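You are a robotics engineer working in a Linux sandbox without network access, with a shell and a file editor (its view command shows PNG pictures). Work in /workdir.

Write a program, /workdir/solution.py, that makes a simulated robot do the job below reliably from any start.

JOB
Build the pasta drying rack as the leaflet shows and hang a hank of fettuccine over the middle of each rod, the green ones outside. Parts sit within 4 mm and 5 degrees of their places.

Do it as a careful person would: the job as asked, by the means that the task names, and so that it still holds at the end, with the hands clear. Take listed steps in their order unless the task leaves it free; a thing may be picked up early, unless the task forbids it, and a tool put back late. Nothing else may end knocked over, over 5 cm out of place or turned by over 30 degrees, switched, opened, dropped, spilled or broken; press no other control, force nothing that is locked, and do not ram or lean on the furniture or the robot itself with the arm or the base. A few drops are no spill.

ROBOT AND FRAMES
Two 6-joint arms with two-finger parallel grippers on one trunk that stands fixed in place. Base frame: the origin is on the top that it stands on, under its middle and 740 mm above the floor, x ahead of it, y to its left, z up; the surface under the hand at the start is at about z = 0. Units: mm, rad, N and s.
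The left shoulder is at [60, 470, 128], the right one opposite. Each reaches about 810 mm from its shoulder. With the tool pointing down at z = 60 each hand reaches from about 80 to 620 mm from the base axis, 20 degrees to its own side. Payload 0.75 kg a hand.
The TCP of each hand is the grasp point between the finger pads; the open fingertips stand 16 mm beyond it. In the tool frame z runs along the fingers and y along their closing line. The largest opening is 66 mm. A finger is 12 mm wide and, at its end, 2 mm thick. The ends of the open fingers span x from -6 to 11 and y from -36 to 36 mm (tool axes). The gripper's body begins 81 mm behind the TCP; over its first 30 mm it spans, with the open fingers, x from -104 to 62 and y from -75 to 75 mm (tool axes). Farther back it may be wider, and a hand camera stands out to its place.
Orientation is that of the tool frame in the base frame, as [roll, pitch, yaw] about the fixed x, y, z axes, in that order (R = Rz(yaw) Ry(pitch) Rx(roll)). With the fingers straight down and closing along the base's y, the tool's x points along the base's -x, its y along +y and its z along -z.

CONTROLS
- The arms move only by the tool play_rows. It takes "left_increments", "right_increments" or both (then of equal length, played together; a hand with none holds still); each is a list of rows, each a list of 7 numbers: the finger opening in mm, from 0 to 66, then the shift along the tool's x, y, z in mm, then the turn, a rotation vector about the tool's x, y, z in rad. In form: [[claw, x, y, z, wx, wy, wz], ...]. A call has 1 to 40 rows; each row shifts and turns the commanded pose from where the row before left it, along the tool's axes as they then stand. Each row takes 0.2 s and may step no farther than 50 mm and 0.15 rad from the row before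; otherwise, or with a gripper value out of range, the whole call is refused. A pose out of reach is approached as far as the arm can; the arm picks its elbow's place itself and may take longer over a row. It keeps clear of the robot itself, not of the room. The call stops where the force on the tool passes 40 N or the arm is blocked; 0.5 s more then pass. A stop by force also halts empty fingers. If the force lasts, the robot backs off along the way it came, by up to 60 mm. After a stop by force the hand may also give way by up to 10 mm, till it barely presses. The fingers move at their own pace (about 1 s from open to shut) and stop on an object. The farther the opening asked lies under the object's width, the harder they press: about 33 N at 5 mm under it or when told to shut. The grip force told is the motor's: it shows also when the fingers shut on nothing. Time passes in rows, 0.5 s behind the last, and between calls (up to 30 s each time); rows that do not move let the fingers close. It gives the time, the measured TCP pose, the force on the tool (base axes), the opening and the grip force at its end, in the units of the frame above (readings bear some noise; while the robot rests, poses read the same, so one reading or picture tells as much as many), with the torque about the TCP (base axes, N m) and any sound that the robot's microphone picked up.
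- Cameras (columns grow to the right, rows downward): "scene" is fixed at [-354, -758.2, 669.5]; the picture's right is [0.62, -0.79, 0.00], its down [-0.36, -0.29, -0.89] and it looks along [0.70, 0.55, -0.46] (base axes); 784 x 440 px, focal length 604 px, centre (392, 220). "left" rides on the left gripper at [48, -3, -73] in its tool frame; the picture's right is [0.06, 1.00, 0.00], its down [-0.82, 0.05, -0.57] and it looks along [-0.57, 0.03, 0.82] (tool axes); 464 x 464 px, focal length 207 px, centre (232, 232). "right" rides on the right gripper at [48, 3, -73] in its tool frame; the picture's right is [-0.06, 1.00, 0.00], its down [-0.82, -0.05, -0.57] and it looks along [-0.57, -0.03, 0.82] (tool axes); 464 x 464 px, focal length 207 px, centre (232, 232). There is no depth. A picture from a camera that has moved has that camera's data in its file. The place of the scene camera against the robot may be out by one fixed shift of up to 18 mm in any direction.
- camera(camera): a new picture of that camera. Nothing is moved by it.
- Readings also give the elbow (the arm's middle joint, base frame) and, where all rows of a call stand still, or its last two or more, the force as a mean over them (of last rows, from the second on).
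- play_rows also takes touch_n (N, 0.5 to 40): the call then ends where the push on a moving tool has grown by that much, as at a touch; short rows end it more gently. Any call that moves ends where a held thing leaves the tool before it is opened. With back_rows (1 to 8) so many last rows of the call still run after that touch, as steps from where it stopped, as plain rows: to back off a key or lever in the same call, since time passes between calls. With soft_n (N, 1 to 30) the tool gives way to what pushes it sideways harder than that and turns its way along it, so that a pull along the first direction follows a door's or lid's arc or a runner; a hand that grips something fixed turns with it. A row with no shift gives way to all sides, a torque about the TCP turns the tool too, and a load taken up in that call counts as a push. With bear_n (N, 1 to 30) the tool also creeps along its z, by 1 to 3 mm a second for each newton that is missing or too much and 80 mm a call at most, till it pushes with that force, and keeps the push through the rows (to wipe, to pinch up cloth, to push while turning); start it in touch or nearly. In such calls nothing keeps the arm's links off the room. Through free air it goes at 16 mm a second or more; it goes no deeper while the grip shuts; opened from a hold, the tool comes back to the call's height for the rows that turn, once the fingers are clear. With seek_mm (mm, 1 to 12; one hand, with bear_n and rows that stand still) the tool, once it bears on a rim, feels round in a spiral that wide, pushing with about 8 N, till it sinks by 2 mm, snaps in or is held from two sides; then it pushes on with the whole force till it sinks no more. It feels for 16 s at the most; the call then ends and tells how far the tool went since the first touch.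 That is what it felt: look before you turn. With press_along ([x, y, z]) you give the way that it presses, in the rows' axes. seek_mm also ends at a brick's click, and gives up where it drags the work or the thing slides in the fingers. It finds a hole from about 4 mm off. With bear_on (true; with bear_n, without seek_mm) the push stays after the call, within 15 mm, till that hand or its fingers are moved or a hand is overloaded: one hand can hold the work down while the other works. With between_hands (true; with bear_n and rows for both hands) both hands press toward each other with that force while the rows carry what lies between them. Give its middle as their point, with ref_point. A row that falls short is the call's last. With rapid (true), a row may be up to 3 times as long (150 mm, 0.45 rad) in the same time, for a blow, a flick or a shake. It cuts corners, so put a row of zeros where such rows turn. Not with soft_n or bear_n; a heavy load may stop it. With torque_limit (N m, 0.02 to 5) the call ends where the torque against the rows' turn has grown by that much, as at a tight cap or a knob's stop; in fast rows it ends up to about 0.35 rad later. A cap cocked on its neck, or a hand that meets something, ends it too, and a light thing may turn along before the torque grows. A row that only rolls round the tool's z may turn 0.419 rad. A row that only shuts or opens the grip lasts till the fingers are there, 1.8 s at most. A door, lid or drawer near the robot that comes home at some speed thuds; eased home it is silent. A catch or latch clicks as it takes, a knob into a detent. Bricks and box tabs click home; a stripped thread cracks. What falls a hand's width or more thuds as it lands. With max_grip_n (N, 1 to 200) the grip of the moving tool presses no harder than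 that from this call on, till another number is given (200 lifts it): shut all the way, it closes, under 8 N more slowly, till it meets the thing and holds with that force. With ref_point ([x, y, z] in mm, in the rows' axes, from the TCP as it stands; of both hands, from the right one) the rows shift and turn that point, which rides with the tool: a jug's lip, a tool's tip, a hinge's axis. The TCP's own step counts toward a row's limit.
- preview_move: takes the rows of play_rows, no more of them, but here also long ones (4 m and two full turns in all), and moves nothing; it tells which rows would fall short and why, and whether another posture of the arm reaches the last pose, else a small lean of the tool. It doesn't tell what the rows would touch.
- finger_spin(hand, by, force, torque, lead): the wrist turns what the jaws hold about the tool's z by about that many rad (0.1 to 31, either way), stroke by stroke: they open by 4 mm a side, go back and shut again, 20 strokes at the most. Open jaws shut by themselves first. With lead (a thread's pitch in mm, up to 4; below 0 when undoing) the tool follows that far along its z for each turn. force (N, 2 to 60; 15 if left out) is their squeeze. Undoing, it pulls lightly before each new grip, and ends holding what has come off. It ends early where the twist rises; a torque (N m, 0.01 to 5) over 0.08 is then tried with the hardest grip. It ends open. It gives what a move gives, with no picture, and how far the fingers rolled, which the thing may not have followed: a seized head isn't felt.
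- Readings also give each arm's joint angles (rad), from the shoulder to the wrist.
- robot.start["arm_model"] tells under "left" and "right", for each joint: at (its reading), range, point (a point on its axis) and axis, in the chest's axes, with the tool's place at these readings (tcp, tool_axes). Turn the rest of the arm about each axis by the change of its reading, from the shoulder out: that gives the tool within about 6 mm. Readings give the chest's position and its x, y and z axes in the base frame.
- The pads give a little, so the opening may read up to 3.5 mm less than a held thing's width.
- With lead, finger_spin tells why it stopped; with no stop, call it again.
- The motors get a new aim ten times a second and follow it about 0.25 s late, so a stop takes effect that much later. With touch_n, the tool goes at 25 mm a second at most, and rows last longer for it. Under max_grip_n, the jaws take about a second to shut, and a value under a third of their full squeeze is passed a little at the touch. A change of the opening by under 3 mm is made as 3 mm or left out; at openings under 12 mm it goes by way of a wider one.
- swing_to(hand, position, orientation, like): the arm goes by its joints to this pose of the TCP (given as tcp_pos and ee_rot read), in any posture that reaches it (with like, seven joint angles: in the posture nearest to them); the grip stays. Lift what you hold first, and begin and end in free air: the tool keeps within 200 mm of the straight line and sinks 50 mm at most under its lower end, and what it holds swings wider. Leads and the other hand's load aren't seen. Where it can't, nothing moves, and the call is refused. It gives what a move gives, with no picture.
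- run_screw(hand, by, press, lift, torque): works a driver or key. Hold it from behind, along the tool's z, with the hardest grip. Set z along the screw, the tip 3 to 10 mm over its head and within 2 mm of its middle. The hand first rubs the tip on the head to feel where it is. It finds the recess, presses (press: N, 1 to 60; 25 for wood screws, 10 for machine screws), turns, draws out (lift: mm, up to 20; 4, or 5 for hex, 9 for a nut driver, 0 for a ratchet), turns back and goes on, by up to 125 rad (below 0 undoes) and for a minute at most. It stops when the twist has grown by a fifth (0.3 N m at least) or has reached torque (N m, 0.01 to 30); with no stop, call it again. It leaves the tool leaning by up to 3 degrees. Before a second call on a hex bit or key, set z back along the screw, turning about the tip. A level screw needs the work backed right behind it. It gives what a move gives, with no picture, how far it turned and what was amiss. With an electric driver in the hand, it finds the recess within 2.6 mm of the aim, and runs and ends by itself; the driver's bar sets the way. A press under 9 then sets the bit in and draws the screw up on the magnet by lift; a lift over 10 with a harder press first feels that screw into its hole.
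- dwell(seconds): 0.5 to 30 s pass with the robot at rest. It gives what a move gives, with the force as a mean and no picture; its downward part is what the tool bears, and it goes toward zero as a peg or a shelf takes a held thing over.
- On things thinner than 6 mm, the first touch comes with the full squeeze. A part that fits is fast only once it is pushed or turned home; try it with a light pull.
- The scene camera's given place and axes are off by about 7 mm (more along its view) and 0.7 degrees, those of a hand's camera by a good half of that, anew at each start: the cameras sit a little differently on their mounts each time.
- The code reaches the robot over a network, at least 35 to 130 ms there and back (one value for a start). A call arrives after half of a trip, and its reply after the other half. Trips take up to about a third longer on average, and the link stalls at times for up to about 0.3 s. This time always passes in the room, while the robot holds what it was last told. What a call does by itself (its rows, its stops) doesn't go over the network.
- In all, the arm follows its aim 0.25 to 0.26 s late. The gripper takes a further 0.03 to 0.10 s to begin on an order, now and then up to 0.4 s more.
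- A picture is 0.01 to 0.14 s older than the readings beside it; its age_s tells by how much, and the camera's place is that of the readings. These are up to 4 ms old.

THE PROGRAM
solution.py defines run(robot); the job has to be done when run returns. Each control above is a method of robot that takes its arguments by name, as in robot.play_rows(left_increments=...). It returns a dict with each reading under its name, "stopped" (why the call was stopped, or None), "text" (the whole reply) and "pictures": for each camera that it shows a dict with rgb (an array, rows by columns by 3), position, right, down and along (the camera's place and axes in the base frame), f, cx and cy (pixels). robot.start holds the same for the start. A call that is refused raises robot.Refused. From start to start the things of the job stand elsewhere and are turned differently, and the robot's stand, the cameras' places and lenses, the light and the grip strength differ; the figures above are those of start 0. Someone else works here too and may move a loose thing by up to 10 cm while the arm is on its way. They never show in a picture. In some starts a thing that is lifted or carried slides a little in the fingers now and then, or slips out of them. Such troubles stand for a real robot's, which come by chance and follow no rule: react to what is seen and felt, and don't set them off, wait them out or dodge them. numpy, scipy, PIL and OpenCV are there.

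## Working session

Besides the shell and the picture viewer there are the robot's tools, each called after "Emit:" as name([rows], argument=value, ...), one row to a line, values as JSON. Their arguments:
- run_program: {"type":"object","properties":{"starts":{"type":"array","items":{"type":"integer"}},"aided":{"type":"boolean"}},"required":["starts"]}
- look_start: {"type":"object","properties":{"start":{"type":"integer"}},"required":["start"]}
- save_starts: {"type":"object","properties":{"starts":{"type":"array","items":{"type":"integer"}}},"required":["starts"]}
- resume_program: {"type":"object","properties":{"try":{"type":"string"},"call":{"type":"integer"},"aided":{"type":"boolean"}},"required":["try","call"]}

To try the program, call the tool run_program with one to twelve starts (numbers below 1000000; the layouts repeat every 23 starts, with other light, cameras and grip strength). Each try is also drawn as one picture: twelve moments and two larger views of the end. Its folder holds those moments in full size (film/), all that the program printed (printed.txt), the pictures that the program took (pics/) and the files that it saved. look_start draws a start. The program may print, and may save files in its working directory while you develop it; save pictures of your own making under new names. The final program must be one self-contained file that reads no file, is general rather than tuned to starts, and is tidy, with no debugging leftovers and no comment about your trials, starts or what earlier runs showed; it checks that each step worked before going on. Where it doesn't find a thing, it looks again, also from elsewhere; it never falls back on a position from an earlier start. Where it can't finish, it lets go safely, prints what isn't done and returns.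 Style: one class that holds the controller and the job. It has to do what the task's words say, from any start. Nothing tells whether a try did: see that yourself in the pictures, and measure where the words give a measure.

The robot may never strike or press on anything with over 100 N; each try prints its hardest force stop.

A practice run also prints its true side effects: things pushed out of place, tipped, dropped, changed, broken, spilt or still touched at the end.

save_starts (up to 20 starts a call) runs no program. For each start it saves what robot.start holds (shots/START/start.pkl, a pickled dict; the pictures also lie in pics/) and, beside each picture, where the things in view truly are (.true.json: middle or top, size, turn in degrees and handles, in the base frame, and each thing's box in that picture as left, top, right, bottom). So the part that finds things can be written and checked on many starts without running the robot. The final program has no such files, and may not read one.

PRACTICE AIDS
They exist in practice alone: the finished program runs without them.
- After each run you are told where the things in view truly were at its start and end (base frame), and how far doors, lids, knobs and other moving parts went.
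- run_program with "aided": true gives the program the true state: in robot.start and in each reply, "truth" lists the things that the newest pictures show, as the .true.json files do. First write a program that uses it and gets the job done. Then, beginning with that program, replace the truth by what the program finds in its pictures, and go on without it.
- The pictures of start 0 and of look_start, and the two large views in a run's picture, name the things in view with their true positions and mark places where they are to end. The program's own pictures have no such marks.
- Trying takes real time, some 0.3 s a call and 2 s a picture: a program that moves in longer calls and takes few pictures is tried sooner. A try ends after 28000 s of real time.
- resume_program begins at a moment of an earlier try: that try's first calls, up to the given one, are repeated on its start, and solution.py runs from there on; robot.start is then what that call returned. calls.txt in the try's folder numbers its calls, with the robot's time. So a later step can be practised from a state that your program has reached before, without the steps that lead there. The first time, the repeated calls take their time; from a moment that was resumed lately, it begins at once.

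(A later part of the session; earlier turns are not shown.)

```bash
cd /workdir && wc -l src/*.py && cat src/a_geom.py src/b_arm.py
```

```text
  247 src/a_geom.py
  217 src/b_arm.py
  159 src/c_vision.py
  216 src/c_xsearch.py
  469 src/d_core.py
  145 src/e_find.py
  172 src/f_plan.py
  318 src/g_job.py
 1943 total
"""Builds the pasta drying rack and hangs the fettuccine on it.

The hand cameras do all the measuring: edge models of the parts are fitted to each
picture, and one Kalman filter holds the parts' poses together with the errors of the
arms and of the camera mounts. Units are mm and rad; poses are 4 x 4 matrices, and small
motions are twists (shift, turn).
"""
from itertools import islice, product
from types import SimpleNamespace as Record

import cv2
import numpy as np
from scipy.spatial.transform import Rotation

X, Y, Z = np.eye(3)
DEG = np.pi / 180
norm = np.linalg.norm


# ---------------------------------------------------------------- rigid motions

def rot_x(a):
    c, s = np.cos(a), np.sin(a)
    return np.array([[1, 0, 0], [0, c, -s], [0, s, c]])


def rot_y(a):
    c, s = np.cos(a), np.sin(a)
    return np.array([[c, 0, s], [0, 1, 0], [-s, 0, c]])


def rot_z(a):
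    c, s = np.cos(a), np.sin(a)
    return np.array([[c, -s, 0], [s, c, 0], [0, 0, 1]])


def pose(R=np.eye(3), p=(0, 0, 0)):
    T = np.eye(4)
    T[:3, :3], T[:3, 3] = R, p
    return T


def shift(p):
    return pose(p=p)


def inverse(T):
    return pose(T[:3, :3].T, -T[:3, :3].T @ T[:3, 3])


def apply(T, points):
    return points @ T[:3, :3].T + T[:3, 3]


def motion(twist):
    return pose(Rotation.from_rotvec(twist[3:]).as_matrix(), twist[:3])


def twist_between(A, B):
    D = inverse(A) @ B
    return np.r_[D[:3, 3], Rotation.from_matrix(D[:3, :3]).as_rotvec()]


def adjoint(T):
    R = T[:3, :3]
    return np.block([[R, np.cross(T[:3, 3], R.T).T], [np.zeros((3, 3)), R]])


def unit(v):
    return v / np.maximum(norm(v, axis=-1, keepdims=True), 1e-9)


def level_pose(p, along):
    """The pose at p whose x runs along the given way and whose y is level."""
    x = unit(along)
    y = unit(np.cross(Z, x))
    return pose(np.c_[x, y, np.cross(x, y)], p)


def tilt_of(T):
    return np.arccos(np.clip(T[2, 2], -1, 1))


def spread(T, level, height, tilt, yaw):
    """Covariance, in the axes of pose T, of deviations given in the base's axes."""
    R = np.kron(np.eye(2), T[:3, :3])
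    return R.T @ np.diag(np.square([level, level, height, tilt * DEG, tilt * DEG, yaw * DEG])) @ R


# ---------------------------------------------------------------- part models

def box(x, y, z):
    return np.sort(np.array([x, y, z], float), axis=1).T


def creases(boxes):
    """The edges of a union of axis-parallel boxes."""
    grid = [np.unique(boxes[:, :, a]) for a in range(3)]
    cells = np.stack(np.meshgrid(*[(g[1:] + g[:-1]) / 2 for g in grid], indexing="ij"), -1)[..., None, :]
    full = np.pad(((cells > boxes[:, 0]) & (cells < boxes[:, 1])).all(-1).any(-1), 1).astype(int)
    edges = []
    for a in range(3):
        b, c = (a + 1) % 3, (a + 2) % 3
        f = full.transpose(a, b, c)
        crease = (f[:, 1:, 1:] + f[:, 1:, :-1] + f[:, :-1, 1:] + f[:, :-1, :-1]) % 2
        change = np.diff(crease, axis=0)
        for j, k in zip(*np.nonzero(crease.any(0))):
            for ends in zip(np.flatnonzero(change[:, j, k] > 0), np.flatnonzero(change[:, j, k] < 0)):
                edge = np.zeros((2, 3))
                edge[:, a], edge[:, b], edge[:, c] = grid[a][list(ends)], grid[b][j], grid[c][k]
                edges.append(edge)
    return np.array(edges)


def prism(profile, x0, x1, caps=(-X, X), smooth=True):
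    """Edges of a (y, z) profile drawn out along x, as (ends, face normals, smooth)."""
    step = np.diff(profile, axis=0)
    normals = unit(np.c_[np.zeros(len(step)), step[:, 1], -step[:, 0]])
    edges = []
    for i, normal in enumerate(normals):
        if i or np.allclose(profile[0], profile[-1]):
            edges.append(([[x0, *profile[i]], [x1, *profile[i]]], [normals[i - 1], normal], smooth))
        for x, face in zip((x0, x1), caps):
            edges.append(([[x, *profile[i]], [x, *profile[i + 1]]], [normal, face], False))
    return edges


def circle(radius, start=0.0, end=360.0, sides=16):
    angles = np.linspace(start, end, sides + 1) * DEG
    return radius * np.c_[np.cos(angles), np.sin(angles)]


def model(boxes, edges=None, convex=True):
    """A shape: boxes that fill it, and the edges that a camera may see of it."""
    boxes = np.array(boxes)
    if edges is None:
        edges, convex = [(edge, [Z, -Z], False) for edge in creases(boxes)], False
    ends, normals, smooth = (np.array(column) for column in zip(*edges))
    return Record(boxes=boxes, ends=ends.astype(float), normals=normals, smooth=smooth, convex=convex,
                  radius=norm(np.abs(boxes).max((0, 1))), girth=np.median(np.ptp(boxes, axis=(0, 1))))


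POST_X = 95.0
NOTCH_Y = (-80.0, -30.0, 30.0, 80.0)
HANK_ARCH = 46.0


def base_model(hole=11.3):
    z, y = (-12, 12), (-hole, hole)
    boxes = [box((-POST_X + hole, POST_X - hole), (-75, 75), z), box((-125, 125), (-75, 75), (-12, -8))]
    for s in (1, -1):
        boxes += [box((-125, 125), (s * hole, s * 75), z), box((s * (POST_X + hole), s * 125), (-75, 75), z)]
    return model(boxes)


def square(half, z):
    """The rim of a square hole in a level face."""
    return [([(out + along) * half + Z * z, (out - along) * half + Z * z], [Z * np.sign(z)] * 2, False)
            for out, along in ((X, Y), (-X, Y), (Y, X), (-Y, X))]


def post_model(tenon=6.9, shoulder=69.0, half=10.95):
    return model([box((-half, half), (-half, half), (-97, shoulder)), box((-tenon, tenon), (-tenon, tenon), (60, 97))])


def bar_model(hole=7.35, notch=6.35, depth=11.9, lip=2.1, flare=2.0, inner=30.1, outer=80.3, side=11.9, low=-12.6, end=98.0):
    floor, top = 13 - depth, []
    boxes = [box((-side, side), (s * hole, s * end), (low, floor)) for s in (1, -1)]
    boxes += [box((s * hole, s * side), (-hole, hole), (low, 13)) for s in (1, -1)]
    for y in (outer, inner, -inner, -outer):
        wall = np.array([(notch + flare, 13), (notch, 13 - lip), (notch, floor)])
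        top += [*(wall + [y, 0]), *(wall[::-1] * [-1, 1] + [y, 0])]
    for s in (1, -1):
        for inset, z in ((notch, 13 - lip), (notch + flare, 13)):
            spans = (hole, inner - inset), (inner + inset, outer - inset), (outer + inset, end)
            boxes += [box((-side, side), (s * y0, s * y1), (floor, z)) for y0, y1 in spans]
    profile = np.array([(end, low), (end, 13), *top, (-end, 13), (-end, low), (end, low)])
    edges = prism(profile, -side, side, smooth=False) + square(hole, 13) + square(hole, low)
    return model(boxes, edges, convex=False)


def rod_model(shaft=6.0, neck=111.0, knob=9.0, end=118.8):
    edges = prism(circle(shaft, sides=32), -neck, neck, caps=())
    boxes = [box((-neck, neck), (-6, 6), (-6, 6))]
    for s in (1, -1):
        edges += prism(circle(knob, sides=12), s * neck, s * end, caps=(0 * X, s * X))
        boxes.append(box((s * neck, s * 121), (-9, 9), (-9, 9)))
    return model(boxes, edges)


def hank_model(bend=9.1, half=24.7):
    leg = np.array([(13.0, -49), (9.6, 17)])
    profile = np.vstack([leg, circle(bend, 4, 176, 6) + [0, 55 - bend], leg[::-1] * [-1, 1]])
    boxes = [box((-25, 25), (-w, w), z) for w, z in ((10, (10, 55)), (12, (-25, 10)), (14, (-55, -25)))]
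    return model(boxes, prism(profile, -half, half))


def tray_model(length, width, top, fittings, rim=9.0, foot=2.5, corner=16.0):
    """A tray is fitted by its outline alone: the rim's far sides and the foot's near ones."""
    x, y = length / 2, width / 2
    edges = []
    for out, along, reach, span in ((X, Y, x, y), (-X, Y, x, y), (Y, X, y, x), (-Y, X, y, x)):
        side = np.outer((-1, 1), along * (span - corner))
        face = unit(out * rim - Z * foot)
        edges.append((side + out * reach + Z * (rim - top / 2), [face, Z], True))
        edges.append((side + out * (reach - foot) - Z * top / 2, [face, -Z], True))
    boxes = [box((-x, x), (-y, y), (0, 4))] + fittings
    for s in (1, -1):
        boxes += [box((s * (x - 6), s * x), (-y, y), (0, rim)), box((-x, x), (s * (y - 6), s * y), (0, rim))]
    return model(np.array(boxes) - Z * top / 2, edges)


ROD_TRAY_FITTINGS = ([box((x - 5, x + 5), (-115, 54), (4, 16)) for x in (-95, 95)]
                     + [box((x - 17, x + 17), (75, 109), (4, 22)) for x in (-20, 75)])
PASTA_TRAY_FITTINGS = [box((42, 78), (y - 9, y + 9), (4, 24)) for y in (-90, -30, 30, 90)]
MODELS = {"base": base_model(), "post": post_model(), "bar": bar_model(), "rod": rod_model(),
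          "yellow hank": hank_model(), "green hank": hank_model(),
          "rod tray": tray_model(270, 250, 22, ROD_TRAY_FITTINGS),
          "pasta tray": tray_model(250, 250, 24, PASTA_TRAY_FITTINGS),
          "leaflet": model([box((-210, 210), (-0.5, 0.5), (-153, 153))])}
MODEL_ERRORS = {"yellow hank": (0.5, 0.006), "green hank": (0.5, 0.006), "rod tray": (1.5, 0.012),
                "pasta tray": (1.5, 0.012), "leaflet": (4.0, 0.03)}

# The places that a tray's fittings have for the parts, in the tray's axes.
KITS = {"rod tray": [("rod", (0, y, 11)) for y in (-95, -52, -9, 34)] + [("post", (x, 92, 90)) for x in (-20, 75)],
        "pasta tray": [("bar", (x, 0, 5)) for x in (-88, -28)] + [("green hank", (60, y, 47)) for y in (-90, 30)]
                      + [("yellow hank", (60, y, 47)) for y in (-30, 90)]}


def fence(x, y, height):
    """A solid that keeps the arms out of a part of the room."""
    return np.array([box(x, y, (-100, height))]), np.eye(4)


def hidden(boxes, eye, points):
    """Which of the points one of the boxes hides from the eye."""
    ray = points - eye
    ray = np.where(np.abs(ray) < 1e-9, 1e-9, ray)[:, None]
    t0, t1 = (boxes[:, 0] + 0.05 - eye) / ray, (boxes[:, 1] - 0.05 - eye) / ray
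    enter, leave = np.minimum(t0, t1).max(-1), np.maximum(t0, t1).min(-1)
    return ((enter < leave) & (leave > 0) & (enter < 1)).any(1)


def distance(boxes, points):
    """Signed distance of each point from the nearest of the boxes."""
    d = np.maximum(boxes[:, 0] - points[:, None], points[:, None] - boxes[:, 1])
    return (norm(np.maximum(d, 0), axis=-1) + np.minimum(d.max(-1), 0)).min(1)


# ---------------------------------------------------------------- the arms

UPPER_ARM = np.array([59.55, 0, 300])
FOREARM, HAND = 300.0, 199.72
JOINT_AXES = (Z, Y, Y, Z, Y, Z)
JOINT_TURNS = (rot_z, rot_y, rot_y, rot_z, rot_y, rot_z)
JOINT_LOW = np.array([-1.29, -1.5, 0.45, -2.9, 0.3, -2.9])
JOINT_HIGH = np.array([1.29, 1.17, 2.85, 2.9, 2.0, 2.9])


def chain(shoulder, q):
    """The tool's pose, the joints' axes and places, and the links' orientations."""
    R, p = np.eye(3), shoulder
    axes, places, links = [], [], []
    for turn, axis, angle, link in zip(JOINT_TURNS, JOINT_AXES, q, (0 * Z, UPPER_ARM, 0 * Z, FOREARM * Z, 0 * Z, HAND * Z)):
        axes.append(R @ axis)
        places.append(p)
        R = R @ turn(angle)
        p = p + R @ link
        links.append(R)
    return pose(R, p), np.array(axes), np.array(places), links


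def forward(shoulder, q):
    return chain(shoulder, q)[0]


def joint_twists(shoulder, q):
    _, axes, places, _ = chain(shoulder, q)
    return np.vstack([np.cross(places, axes).T, axes.T])


def tool_twists(shoulder, q):
    return adjoint(inverse(forward(shoulder, q))) @ joint_twists(shoulder, q)


def gravity_torques(shoulder, q):
    """Roughly the torque (N m) that the arm's own weight puts on each joint."""
    T, axes, places, _ = chain(shoulder, q)
    weights = ((2, 8.0, (places[1] + places[2]) / 2), (4, 9.0, (places[2] + places[4]) / 2),
               (6, 8.0, (places[4] + T[:3, 3]) / 2))
    return sum((np.arange(6) < joints) * -force * np.cross(axes, at - places)[:, 2]
               for joints, force, at in weights) / 1000


def solve(shoulder, T):
    """Joint angles (elbow up, wrist bent down) for a tool pose, or None if out of reach."""
    wrist = T[:3, 3] - HAND * T[:3, 2] - shoulder
    upper, lean = norm(UPPER_ARM), np.arctan2(UPPER_ARM[0], UPPER_ARM[2])
    cosine = (wrist @ wrist - upper ** 2 - FOREARM ** 2) / (2 * upper * FOREARM)
    if abs(cosine) > 1:
        return None
    bend, waist = np.arccos(cosine), np.arctan2(wrist[1], wrist[0])
    lift = (np.arctan2(norm(wrist[:2]), wrist[2]) - lean
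            - np.arctan2(FOREARM * np.sin(bend), upper + FOREARM * cosine))
    W = (rot_z(waist) @ rot_y(lift + bend + lean)).T @ T[:3, :3]
    q = np.array([waist, lift, bend + lean, np.arctan2(W[1, 2], W[0, 2]),
                  np.arccos(np.clip(W[2, 2], -1, 1)), np.arctan2(W[2, 1], -W[2, 0])])
    return q if (q > JOINT_LOW).all() and (q < JOINT_HIGH).all() else None


def strain(q):
    """Zero in an easy posture; grows near full stretch, a straight wrist and the joints' ends."""
    room = np.minimum(q - JOINT_LOW, JOINT_HIGH - q) / [0.1, 0.2, 0.45, 0.5, 0.55, 0.4]
    return np.square(np.maximum(1 - room, 0)).sum()


def beads(a, b, radius, end_radius=None):
    """Balls (x, y, z, radius) strung from a to b."""
    a, b = np.r_[a, radius], np.r_[b, end_radius or radius]
    return np.linspace(a, b, int(norm(b[:3] - a[:3]) / (0.55 * (a[3] + b[3]))) + 2)


def finger_balls():
    rows = []
    for z, x0, x1, gap, radius in ((14.7, -3.5, 5, 0, 1.3), (11, -4, 5, 0.4, 1.8), (6, -5, 5, 0.9, 2.7),
                                   (0, -6, 5, 1.5, 3.8), (-8, -7.5, 6, 2.3, 5.4), (-18, -9, 7.5, 3.3, 7.4),
                                   (-31, -11, 11, 4.6, 10), (-47, -15, 17, 6, 12), (-66, -10, 11, 7, 12)):
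        rows.append(beads((x0, gap + radius, z), (x1, gap + radius, z), radius))
    return np.vstack(rows)


FINGER_BALLS = finger_balls()
BODY_BALLS = np.vstack([beads((x, -63, -90), (x, 63, -90), 13) for x in (-5, 8)]
                       + [beads((25, 0, -86), (51, 0, -83), 8, 13)]
                       + [beads((-40, y, -122), (-86, y, -120), 21) for y in (-8, 8)]
                       + [beads((0, y, -125), (0, y, -200), 30) for y in (-8, 8)])
TRUNK_BALLS = beads((0, 0, 10), (-25, 0, 170), 62, 45)


def gripper_balls(opening):
    finger = FINGER_BALLS + [0, opening / 2, 0, 0]
    return np.vstack([finger, finger * [1, -1, 1, 1], BODY_BALLS])


def moved(T, balls):
    return np.c_[apply(T, balls[:, :3]), balls[:, 3]]


def link_balls(shoulder, q):
    _, _, places, links = chain(shoulder, q)
    knee = shoulder + links[1][:, 2] * UPPER_ARM[2]
    return np.vstack([beads(shoulder, knee, 38), beads(knee, places[2], 48), beads(places[2], places[4], 40)])


def foot_balls(shoulder):
    plate = [[*(shoulder[:2] + at), 0, 25] for at in circle(85.0, sides=20)]
    return np.vstack([beads(shoulder * [1, 1, 0.2], shoulder, 68, 60), plate])


def part_balls(shape):
    """Small balls along the edges of a shape's boxes, for the clearance of a carried part."""
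    corners = [np.meshgrid(*[np.linspace(lo + 1, hi - 1, int((hi - lo) / 11) + 2) for lo, hi in b.T]) for b in shape.boxes]
    points = np.vstack([np.stack(c, -1).reshape(-1, 3) for c in corners])
    points = points[np.unique(np.rint(points / 7), axis=0, return_index=True)[1]]
    return np.c_[points, np.ones(len(points))]


def gap_between(balls, others):
    d = np.square(balls[:, :3]).sum(1)[:, None] + np.square(others[:, :3]).sum(1) - 2 * balls[:, :3] @ others[:, :3].T
    return (np.sqrt(np.maximum(d, 0)) - balls[:, 3:] - others[:, 3]).min()


def gap_to_solids(balls, solids, far=60.0):
    """The least gap between the balls and the (boxes, pose) solids, up to `far`."""
    gap = far
    for boxes, T in solids:
        local = (balls[:, :3] - T[:3, 3]) @ T[:3, :3]
        outside = np.maximum(boxes[:, 0].min(0) - local, local - boxes[:, 1].max(0)).max(1) - balls[:, 3]
        near = outside < gap
        if near.any():
            gap = min(gap, (distance(boxes, local[near]) - balls[near, 3]).min())
    return gap


# ---------------------------------------------------------------- grasps

def grasp(point, turn, lean, flip, width, spare, cost, depth=8.0, roll=0.0, drop=0.0):
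    """A grasp in the part's axes. The tool comes from above, turned about the part's z and
    leaning about its closing line; `point` lies `depth` beyond the TCP, between the fingertips."""
    R = rot_x(roll * DEG) @ rot_z(turn * DEG) @ rot_y((180 - lean) * DEG) @ rot_z(flip * np.pi)
    return Record(tool=pose(R, point) @ shift(-depth * Z), width=width, opening=min(width + spare, 66.0),
                  cost=cost, drop=drop, least=1.0)


def list_grasps(kind):
    ways = [(lean, flip) for lean in (0, 15, 30, 45, 60, 75, 90) for flip in (0, 1)]
    found = []
    if kind == "post":
        for lean, flip in ways:
            for z in {0: (55,), 15: (55,), 30: (45, 30), 45: (30, 5), 60: (20, -15), 75: (10, -20), 90: (10, -20)}[lean]:
                found += [grasp(z * Z, turn, lean, flip, 22, 20, abs(lean - 45) / 60 + 0.3 * flip + z / 100, 7)
                          for turn in (0, 90, 180, 270)]
            found += [grasp(10 * Z, turn, lean, flip, 22, 14, 2.5 + 0.3 * flip, 11) for turn in (0, 90, 180, 270) if lean > 30]
    elif kind == "bar":
        for lean, flip in ways[:10]:
            found += [grasp(3 * Z, turn, lean, flip, 24, 16, lean / 60 + 0.3 * flip) for turn in (90, 270)]
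            found += [grasp(10 * Z, turn, lean, flip, 47, 7, 0.8 + lean / 60 + 0.3 * flip, 10) for turn in (0, 180)]
    elif kind == "rod":
        for lean, flip in ways[:10]:
            found += [grasp(0 * Z, turn, lean, flip, 12, 16, (lean + abs(roll)) / 60 + 0.3 * flip, 6, roll)
                      for turn in (0, 180) for roll in (-30, -15, 0, 15, 30)]
            found += [grasp(0 * Z, turn, lean, flip, 12, 12, 2.5 + lean / 60 + 0.3 * flip, 11) for turn in (0, 180)]
    else:
        for lean, flip in ways:
            found += [grasp(40 * Z, turn, lean, flip, 22, 14, abs(lean - 15) / 90 + 0.3 * flip) for turn in (0, 180)]
            found += [grasp(51 * Z, turn, lean, flip, 50, 16, 5 + lean / 90 + 0.3 * flip, 10, drop=9.5)
                      for turn in (90, 270)]
    return found


def twins(kind):
    """The turns that map a part onto itself."""
    turns = [rot_z(a * DEG) for a in range(0, 360, {"post": 90, "pasta tray": 90, "leaflet": 360}.get(kind, 180))]
    if kind == "rod":
        turns = [R @ rot_x(a * DEG) for R in turns for a in range(-60, 61, 15)]
    return [pose(R) for R in turns]


def turn_between(kind, A, B):
    """The angle between two poses of a part; a rod's roll does not count."""
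    return np.arccos(min(abs(A[:3, 0] @ B[:3, 0]), 1)) if kind == "rod" else norm(twist_between(A, B)[3:])


def is_clear(kind, grip):
    """Whether the open hand can reach that grasp without touching the part itself."""
    return all(gap_to_solids(moved(grip.tool @ shift(-back * Z), gripper_balls(grip.opening)),
                             [(MODELS[kind].boxes, np.eye(4))]) > 1 for back in (0, 20))


GRASPS = {kind: [grip for grip in list_grasps(kind) if is_clear(kind, grip)]
          for kind in ("post", "bar", "rod", "yellow hank", "green hank")}
BACK_OFF, LIFT = 50.0, 40.0


def fitting(tips, depth, rise, play, end, slack, grip=200, swings=((0, 0),)):
    """How a part goes into its seat. It is clear of it at height `rise`; its `tips` enter at `depth`,
    if within `play` of the opening; it is let go at height `end`, and then shifts by `slack` (see
    spread). A hank may come in swung about its rod, by so many degrees at first and at last."""
    return Record(tips=np.array(tips, float), depth=depth, rise=rise, play=play, end=end, slack=slack, grip=grip,
                  swings=np.array(swings) * DEG)


HANK_SWINGS = [(0, 0)] + [(s * first, s * last) for s in (1, -1) for first, last in ((18, 0), (35, 0), (35, 10))]
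HANK_FIT = fitting([-55 * Z], 108, 120, 3.0, 1.5, (2.0, 1.5, 1.5, 2), 5, HANK_SWINGS)
FITS = {"post": fitting([-97 * Z], 20, 48, 0.5, -2.5, (0.3, 0.3, 0.9, 1)),
        "bar": fitting([-13 * Z], 28, 52, 0.8, -2.5, (2.2, 0.6, 1.2, 1.8)),
        "rod": fitting([95 * X, -95 * X], 12, 36, 1.6, 0, (2.0, 1.5, 1, 1)),
        "yellow hank": HANK_FIT, "green hank": HANK_FIT}


def over(kind, seated, height, swing):
    """A part's pose on its way in, at that height over its seated pose."""
    angle = np.interp(height, (5, FITS[kind].rise), swing[::-1])
    return seated @ pose(rot_x(angle), HANK_ARCH * Z) @ shift((height - HANK_ARCH) * Z)
```

```bash
cd /workdir && cat src/f_plan.py src/g_job.py
```

```text
    # ------------------------------------------------------------ planning

    def lay_out_seats(self):
        """The leaflet's steps, each a list of seats: the places of its parts on the base."""
        def seat(kind, at, *supports):
            return Record(kind=kind, home=shift(at), supports=supports, part=None, redone=0)

        ground = Record(part=self.base)
        posts = [seat("post", (x, 0, 89), ground) for x in (-POST_X, POST_X)]
        bars = [seat("bar", (post.home[0, 3], 0, 170.5), post) for post in posts]
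        rods = [seat("rod", (0, y, 177), *bars) for y in NOTCH_Y]
        self.steps = [posts, bars, rods] + [[seat(kind, (0, rod.home[1, 3], 131), rod) for rod in pair]
                                            for kind, pair in (("yellow hank", rods[1:3]), ("green hank", rods[::3]))]

    def seat_pose(self, seat):
        """Where the part of a seat belongs, given where the parts under it are."""
        home = self.base.pose @ seat.home
        if seat.kind == "post" or any(support.part is None for support in seat.supports):
            return home
        under = [self.where(support.part) for support in seat.supports]
        if seat.kind == "bar":
            return pose(home[:3, :3], apply(under[0], 81.5 * Z))
        if seat.kind == "rod":
            a, b = (apply(T, np.array([0, seat.home[1, 3], 6.7])) for T in under)
            T = level_pose((a + b) / 2, b - a)
        else:
            T = level_pose(under[0][:3, 3], under[0][:3, 0]) @ shift(-HANK_ARCH * Z)
        return T @ shift(X * apply(inverse(T), home[:3, 3])[0] / 2)

    def choices(self, kind):
        return [(hand, grip) for hand in self.hands for grip in GRASPS[kind]]

    @staticmethod
    def stance(hand, grip, T, raised, solids, cost=0.0, **more):
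        """A way to hold a part at pose T: the postures there, backed off and raised. None if out of reach."""
        tool, postures = T @ grip.tool, []
        for U in (tool, tool @ shift(-BACK_OFF * Z), raised @ grip.tool):
            postures.append(solve(hand.shoulder, U))
            if postures[-1] is None or np.abs(postures[-1] - postures[0]).max() > 0.9:
                return None
        return Record(hand=hand, grip=grip, pose=T, postures=postures, solids=solids, crowding=None,
                      cost=cost + grip.cost / 2 + 2 * max(map(strain, postures)), **more)

    def crowding(self, stance):
        """A cost for how near a stance comes to other things."""
        if stance.crowding is None:
            there, back, up = stance.postures
            opened, shut = (self.clearance_test(stance.hand, width, stance.solids, alone=True)
                            for width in (stance.grip.opening, stance.grip.width))
            gap = opened(there)
            if gap > stance.grip.least:
                gap = min(gap, opened(0.6 * there + 0.4 * back), opened(back) - 3, shut((there + up) / 2), shut(up) - 3)
            stance.crowding = 4 * max(1 - gap / 12, 0) ** 2 if gap > stance.grip.least else np.inf
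        return stance.crowding

    def picks(self, parts):
        found = []
        for part in parts:
            T, solids = self.where(part), self.solids(but=[part])
            for hand, grip in self.choices(part.kind):
                cost = part.failures + 3 * sum(hand is h and grip is g for h, g in part.bad_grips)
                found.append(self.stance(hand, grip, T, shift(part.lift * Z) @ T, solids, cost, part=part))
        return list(filter(None, found))

    def places(self, choices, seat, solids):
        goal, fit, found = self.seat_pose(seat), FITS[seat.kind], []
        for twin, swing in product(twins(seat.kind), fit.swings):
            raised, cost = over(seat.kind, goal, fit.rise, swing) @ twin, np.abs(swing) @ [1.5, 12]
            ends = {drop: over(seat.kind, goal, drop, swing) @ twin for drop in {grip.drop for _, grip in choices}}
            found += [self.stance(hand, grip, ends[grip.drop], raised, solids, cost, seat=seat, twin=twin, swing=swing)
                      for hand, grip in choices]
        return list(filter(None, found))

    def cheapest(self, picks, places):
        """The cheapest pair of a pick and a place that have the same hand and grip, or None."""
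        by_choice, best = {}, None
        for place in places:
            by_choice.setdefault((place.hand.name, id(place.grip)), []).append(place)
        pairs = [Record(pick=pick, place=place, cost=pick.cost + place.cost + 0.3 * (1 - place.pose[2, :3] @ pick.pose[2, :3]))
                 for pick in picks for place in by_choice.get((pick.hand.name, id(pick.grip)), ())]
        for pair in sorted(pairs, key=lambda pair: pair.cost):
            if best and pair.cost >= best.cost:
                break
            for end in (pair.pick, pair.place):
                pair.cost += self.crowding(end) if np.isfinite(pair.cost) else 0
            if pair.cost < (best.cost if best else np.inf):
                best = pair
        return best

    def free_spots(self, kind, solids):
        """Random poses in which a part would rest clear of all else, on the table, the base or a tray."""
        balls = part_balls(MODELS[kind])
        for _ in range(2500):
            rests = OUTLINES[kind].rests
            turn, height = rests[self.random.integers(len(rests))]
            T = pose(rot_z(self.random.uniform(0, 2 * np.pi)) @ turn, [*self.random.uniform((130, -520), (500, 420)), height])
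            ground = self.ground_at(T)
            T[2, 3] += (24 if ground is self.base else 4) if ground else 0
            there = moved(shift(7 * Z) @ T, balls)
            if gap_to_solids(there, solids) > 5 and gap_between(there, TRUNK_BALLS) > 30:
                if not ground or (np.abs(apply(inverse(ground.pose), there[:, :3])[:, :2]) < OUTLINES[ground.kind].half[:2]).all():
                    yield T

    def detour(self, picks, seat, solids):
        """The first leg of a way to a seat on which the part is set down and taken anew, or None."""
        def usable(stances):
            return list(islice((s for s in sorted(stances, key=lambda s: s.cost) if np.isfinite(self.crowding(s))), 30))

        def choices_of(stances):
            return list({(s.hand.name, id(s.grip)): (s.hand, s.grip) for s in stances}.values())

        def stances_at(T, rise, others):
            return [s for hand, grip in choices_of(others) if (s := self.stance(hand, grip, T, shift(rise * Z) @ T, solids, seat=None))]

        picks, places = usable(picks), usable(self.places(self.choices(seat.kind), seat, solids))
        others = [other for step in self.steps for other in step
                  if other.kind == seat.kind and other.part is None and other is not seat]
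        stops = [(self.seat_pose(other), other) for other in others] + [(T, None) for T in self.free_spots(seat.kind, solids)]
        found = []
        for T, other in stops if picks and places else ():
            first = self.cheapest(picks, self.places(choices_of(picks), other, solids) if other else stances_at(T, LIFT, picks))
            second = first and self.cheapest(stances_at(T, FITS[seat.kind].rise if other else LIFT, places), places)
            if second:
                first.cost += second.cost + 2 * (other is None and T[2, 3] > 50)
                found.append(first)
                if len(found) == 12:
                    break
        return min(found, key=lambda pair: pair.cost, default=None)

    def candidates(self, kind):
        """The loose parts of a kind, and the solids that stay; a part that lies on the rack goes first."""
        loose = [part for part in self.parts if part.kind == kind and not (part.seat or part.lost)]
        loose = [part for part in loose if part.ground is self.base][:1] or loose
        if not loose:
            raise Trouble(f"there is no {kind} left to take")
        return loose, self.solids(but=loose if len(loose) == 1 else ())

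    def choose_seat(self, seats):
        """Of a step's open seats, the one that would get hardest to fill after the others."""
        kind = seats[0].kind
        parts, solids = self.candidates(kind)
        picks = self.picks(parts)

        def urgency(seat):
            others = [(MODELS[kind].boxes, self.seat_pose(other)) for other in seats if other is not seat]
            now, later = (self.cheapest(picks, self.places(self.choices(kind), seat, solids + more)) for more in ([], others))
            return (later.cost if later else 50) - (now.cost if now else -50)

        return max(seats, key=urgency) if len(seats) > 1 else seats[0]

    def viewpoint(self, hand, targets, busy, beside):
        """A posture from which the hand's camera sees the target points, clear of the `busy`
        balls, and if it can at right angles to the direction `beside`."""
        middle, options, solids = np.mean(targets, axis=0), [], self.solids()
        for azimuth in np.arange(0, 360, 20) * DEG:
            aligned = abs(unit(beside[:2]) @ [np.cos(azimuth), np.sin(azimuth)])
            for lean, roll, reach in product((30, 45, 60, 75), range(4), (90, 130, 190, 270)):
                R = rot_z(azimuth) @ rot_y((180 - lean) * DEG) @ rot_z(roll * np.pi / 2)
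                T = pose(R, middle) @ shift((-0.1 * reach, 0, -reach))
                q = solve(hand.shoulder, T)
                if q is not None:
                    cost = strain(q) + reach / 90 + abs(lean - 55) / 60 + 0.6 * aligned ** 2
                    options.append((cost + 0.15 * norm(q - hand.reading), q, T))
        gap = self.clearance_test(hand, 66, solids, alone=True)
        for _, q, T in sorted(options, key=lambda option: option[0])[:400]:
            eye = (T @ hand.mount)[:3, 3]
            sight = np.vstack([beads(eye, target + 0.15 * (eye - target), 3) for target in targets])
            if (gap_between(self.swept_balls(hand, [q]), busy) > 30 and gap_between(sight, busy) > 3 and gap(q) > 25
                    and gap_to_solids(sight, solids) > 0):
                return q
        return None

    # ------------------------------------------------------------ picking up

    @staticmethod
    def confirm(part, least):
        """Makes sure that the last picture showed a part where it was expected."""
        if part.quality is not None and part.quality < least - 0.08 * part.failures:
            part.lost = True
            part.failures += 1
            raise Trouble(f"the {part.kind} is not where it was")

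    def pick(self, stance):
        hand, part, grip, lift = stance.hand, stance.part, stance.grip, stance.part.lift
        part.bad_grips.append((hand, grip))
        self.make_way(hand, stance.postures)
        hand.claw, hand.grip = grip.opening, grip
        self.go(hand, stance.postures[1])
        self.look(hand)
        self.confirm(part, 0.5)
        self.glide(hand, self.where(part) @ grip.tool @ shift(-22 * Z))
        self.look(hand)
        self.confirm(part, 0.5)
        self.settle(hand, self.where(part) @ grip.tool, 1.5)
        self.set_fingers(hand, 0.0, max_grip_n=FITS[part.kind].grip)
        if not self.grips(hand):
            part.lost = True
            raise Trouble(f"the fingers have missed the {part.kind}")
        T = self.where(part)
        self.reset(part, T, spread(T, 1.2, 0.8, 2, 2), hand)
        self.glide(hand, shift(lift * Z) @ self.tool(hand), 12)
        part.bad_grips.pop()
        self.look(hand)

    def fetch(self, seat):
        """Picks up a part for a seat, in a grip that suits the seat or else a stop on the way."""
        parts, solids = self.candidates(seat.kind)
        picks = self.picks(parts)
        plan = self.cheapest(picks, self.places(self.choices(seat.kind), seat, solids)) or self.detour(picks, seat, solids)
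        if plan is None:
            for part in parts:
                part.lost = True
            raise Trouble(f"no grip takes a {seat.kind} to its place")
        self.pick(plan.pick)

    # ------------------------------------------------------------ putting in place

    def aim(self, place, height):
        """The pose of a part on its way into its seat."""
        return over(place.seat.kind, self.seat_pose(place.seat), height, place.swing)

    def carry(self, hand, T, pace=14.0, free=True):
        """Glides with the load to pose T; gives how far its tips are then from there, in the axes of T."""
        self.glide(hand, T @ inverse(hand.load.pose), pace, free)
        tips = FITS[hand.load.kind].tips
        return apply(inverse(T) @ self.where(hand.load), tips) - tips

    def look_both(self, hand, watched):
        self.look(hand)
        if watched:
            self.look(self.other(hand))

    def bring(self, place):
        """Carries the part over its seat; tells whether the other hand's camera watches there."""
        hand, other, seat, fit = place.hand, self.other(place.hand), place.seat, FITS[place.seat.kind]
        self.make_way(hand, place.postures)
        self.go(hand, place.postures[2])
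        self.look(hand)
        for support in seat.supports:
            self.confirm(support.part, 0.6)
        if fit.play > 1:
            return False
        mouth = apply(self.seat_pose(seat), fit.tips) + fit.depth * Z
        q = self.viewpoint(other, np.vstack([mouth + 4 * Z, mouth + 30 * Z]),
                           self.swept_balls(hand, place.postures, place.grip.opening), self.camera(hand)[:3, 3] - mouth[0])
        other.claw = 66.0
        if q is None or not self.travel(other, q):
            return False
        self.look(other)
        return True

    def hover(self, place, T, watched):
        self.carry(place.hand, T)
        self.look_both(place.hand, watched)
        for support in place.seat.supports:
            self.confirm(support.part, 0.5)

    def enter_straight(self, place, watched, attempt):
        """Lines the part up just over its seat and lowers it; tells whether it has entered."""
        hand, fit = place.hand, FITS[place.seat.kind]
        aside = shift(self.random.normal(size=3) * [1, 1, 0] * fit.play * (attempt > 2))
        self.hover(place, self.aim(place, fit.depth + 12), watched)
        for height in (6, 4, 3, 2.5, 2):
            miss = self.carry(hand, aside @ self.aim(place, fit.depth + height))
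            if norm(miss[:, :2], axis=1).max() < fit.play and height < 5:
                break
        return self.carry(hand, aside @ self.aim(place, fit.depth - 7), 6, free=False)[:, 2].max() < 3.3

    def enter_tilted(self, place, watched, attempt):
        """A post fits too tightly to be aimed in. So it is tilted, set down with its low corner inside
        the hole, slid into the hole's corner and stood upright. Tells whether it has entered."""
        hand, fit = place.hand, FITS["post"]

        def tilted(way, angle, aside, height):
            foot = self.aim(place, fit.depth + height) @ shift(fit.tips[0] + aside * way)
            return foot @ motion(np.r_[0 * Z, np.cross(Z, way) * angle * DEG]) @ shift(-fit.tips[0])

        def effort(way):
            q = solve(hand.shoulder, tilted(way, 7, 0, 10) @ inverse(hand.load.pose))
            return np.inf if q is None else strain(q) + 0.3 * attempt * self.random.random()

        way = min((rot_z(turn * DEG)[:, 0] for turn in (45, 135, 225, 315)), key=effort)
        self.hover(place, tilted(way, 7, -3.5, 12), watched)
        for height in (7, 6, 5):
            if norm(self.carry(hand, tilted(way, 7, -3.5, height))[0, :2]) < 1.2:
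                break
        for step in ((7, -3.5, -3), (7, 5, -4), (3, 4, -7)):
            self.carry(hand, tilted(way, *step), 6, free=False)
        return self.carry(hand, tilted(way, 0, 1.5, -9), 6, free=False)[0, 2] < 4.5

    def ease_home(self, place, start, watched):
        """Lowers a part that has entered its seat, centring a loose-fitting one by sight;
        tells whether it has come all the way."""
        hand, fit = place.hand, FITS[place.seat.kind]
        end = place.grip.drop + fit.end
        for height in np.linspace(start, end + 4, int(start / 30) + 2)[1:]:
            self.carry(hand, self.aim(place, height), free=False)
        if fit.play > 1:
            self.look(hand)
            for height in (3.5, 3, 2.5, 2):
                if abs(self.carry(hand, self.aim(place, end + height))[0, 0]) < 0.6:
                    break
        self.carry(hand, self.aim(place, end), 8, free=False)
        self.jostle()
        self.look_both(hand, watched)
        above = apply(self.where(hand.load), fit.tips) - apply(self.aim(place, max(end, 0)), fit.tips)
        return above[:, 2].max() < 3

    def lower(self, place, watched):
        """Lowers the part into its seat; where it lands beside the opening, it is lifted and lined up again."""
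        enter = self.enter_tilted if place.seat.kind == "post" else self.enter_straight
        for attempt in range(6):
            if enter(place, watched, attempt) and self.ease_home(place, FITS[place.seat.kind].depth - 7, watched):
                return
            self.jostle()
        raise Trouble(f"the {place.seat.kind} does not go into its place")

    def release(self, hand, T, ground):
        """Opens the hand, takes the part to rest at pose T, and backs off."""
        part = hand.load
        self.set_fingers(hand, hand.grip.opening)
        self.reset(part, T, spread(T, 2, 2, 1.5, 2), ground=ground)
        self.glide(hand, self.tool(hand) @ shift(-BACK_OFF * Z))

    def leave_seated(self, hand, seat, watched):
        part = hand.load
        self.release(hand, self.seat_pose(seat), self.base)
        part.lift = FITS[part.kind].rise
        if seat is self.target:
            part.seat, seat.part = seat, part
        self.jostle()
        self.look_both(hand, watched)
        self.confirm(part, 0.5)

    def insert(self, place):
        part = place.hand.load
        part.pose = part.pose @ inverse(place.twin)
        self.transform(part.slot, adjoint(place.twin), 0)
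        watched = self.bring(place)
        self.lower(place, watched)
        self.leave_seated(place.hand, place.seat, watched)

    def adjust(self, seat):
        """Grips a hank that hangs off the middle and slides it there, if a hand can reach it."""
        seat.part.lift = 4
        stance = min(self.picks([seat.part]), key=lambda stance: stance.cost + self.crowding(stance), default=None)
        if stance and np.isfinite(stance.crowding):
            self.target = seat
            self.pick(stance)
            self.ease_home(Record(hand=stance.hand, grip=stance.grip, seat=seat, swing=np.zeros(2)), 6, False)
            self.leave_seated(stance.hand, seat, False)

    def set_down(self, place):
        hand = place.hand
        self.make_way(hand, place.postures)
        self.go(hand, place.postures[2])
        self.look(hand)
        for height in (12, 4, -2):
            self.carry(hand, shift(height * Z) @ place.pose, 10, free=height > 0)
        self.release(hand, place.pose, self.ground_at(place.pose))
        self.look(hand)

    def as_held(self, hand):
        """The stance in which a hand really holds its load."""
        grip = Record(**{**vars(hand.grip), "tool": inverse(hand.load.pose), "least": -1.5})
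        return Record(hand=hand, grip=grip, pose=self.where(hand.load), cost=0, crowding=0)

    def deliver(self, hand, seat):
        """Takes a hand's load to its seat, or to a stop if the grip does not suit the seat."""
        held, solids = self.as_held(hand), self.solids(but=[hand.load])
        plan = self.cheapest([held], self.places([(hand, held.grip)], seat, solids)) or self.detour([held], seat, solids)
        if plan is None:
            self.put_aside(hand)
        elif plan.place.seat:
            self.insert(plan.place)
        else:
            self.set_down(plan.place)

    def put_aside(self, hand):
        """Sets a hand's load down on any free spot."""
        held, solids = self.as_held(hand), self.solids(but=[hand.load])
        stances = (self.stance(hand, held.grip, T, shift(LIFT * Z) @ T, solids) for T in self.free_spots(hand.load.kind, solids))
        plan = self.cheapest([held], list(islice(filter(None, stances), 40)))
        if plan is None:
            raise Trouble(f"there is no place to set the {hand.load.kind} down")
        self.set_down(plan.place)

    # ------------------------------------------------------------ checking and going on

    def sits_well(self, seat):
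        """Whether a part is near its place, as seen from the base and from the parts under it."""
        goal, home, T = self.seat_pose(seat), self.base.pose @ seat.home, self.where(seat.part)
        error = apply(inverse(goal), T[:3, 3])
        if FITS[seat.kind].play > 1:
            error[0] = abs(error[0]) + abs(apply(inverse(goal), home[:3, 3])[0])
        return norm(error) < (2.4 if seat.kind == "rod" else 3) and turn_between(seat.kind, goal, T) < 4 * DEG

    def inspect(self, hand, seats):
        """Looks at seated parts from two sides, and has one that sits badly put right; tells whether there was one."""
        views = []
        for _ in range(2):
            self.overlook(hand, np.mean([self.seat_pose(seat)[:3, 3] for seat in seats], axis=0), 170, views)
        for seat in seats:
            if not self.sits_well(seat) and seat.redone < 3:
                seat.redone += 1
                if seat.kind.endswith("hank"):
                    self.adjust(seat)
                else:
                    seat.part.seat = seat.part = None
                return True
        return False

    def open_seats(self):
        """The seats that are left in the first step that isn't done."""
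        return next(filter(None, ([seat for seat in step if seat.part is None] for step in self.steps)), [])

    def advance(self):
        """Does the next thing that the job needs; tells whether it is complete."""
        loaded = next((hand for hand in self.hands if hand.load), None)
        for part in self.parts:
            part.lost = part.lost or (part.doubts > 2 and not part.holder and part.kind != "leaflet")
        lost = [part for part in self.parts if part.lost and part.searches < 4 and (not loaded or part is self.base or part.seat)]
        seats = self.open_seats()
        if lost:
            self.find(max(lost, key=lambda part: part.shape.girth))
        elif loaded and not any(seat is self.target for seat in seats):
            self.put_aside(loaded)
        elif loaded:
            self.deliver(loaded, self.target)
            if self.target.part and not self.sits_well(self.target):
                self.inspect(loaded, [self.target])
        elif seats:
            if not any(seat is self.target for seat in seats):
                self.target = self.choose_seat(seats)
            self.fetch(self.target)
        else:
            nearest = min(self.hands, key=lambda hand: norm(hand.shoulder - self.base.pose[:3, 3]))
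            return not self.inspect(nearest, self.steps[-2] + self.steps[-1])
        return False

    def recover(self):
        """After trouble: finds out what the hands still hold, and takes them out of the work."""
        self.floor = 0.0
        for hand in self.hands:
            part = hand.load
            if part:
                self.read(self.robot.dwell(seconds=1.0))
                if not self.grips(hand):
                    self.reset(part, self.where(part), self.leeway(part))
                    part.lost = True
            if not hand.load and not hand.claw:
                self.set_fingers(hand, hand.grip.opening)
            self.withdraw(hand, self.tool(hand)[2, 3] + 40)
        self.jostle()

    def attempt(self, action, *arguments):
        """Runs a step and gives its result, or prints why it failed and gives None."""
        try:
            return action(*arguments) or False
        except (Trouble, self.robot.Refused) as trouble:
            print(f"Trouble: {trouble}")
            return None

    def work(self):
        """Works through the steps for as long as there is headway."""
        most, idle = 0, 0
        while idle < 30:
            complete = self.attempt(self.advance)
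            if complete:
                return
            if complete is None:
                self.attempt(self.recover)
            filled = sum(seat.part is not None for step in self.steps for seat in step)
            most, idle = max(most, filled), 0 if filled > most else idle + 1

    def run(self):
        if any(self.attempt(self.survey) is not None for _ in range(3)):
            self.work()
        for hand in self.hands:
            if hand.load:
                self.attempt(self.put_aside, hand)
        for hand in self.hands:
            self.attempt(self.park, hand)
        left = [f"a {seat.kind} is {'not quite in its place' if seat.part else 'not placed'}"
                for step in self.steps for seat in step if not (seat.part and self.sits_well(seat))]
        if not self.steps:
            print("Not done: the parts were not found, and nothing has been built.")
        else:
            print("Not done: " + "; ".join(left) + "." if left else "The rack is built and the pasta hangs on it.")
```

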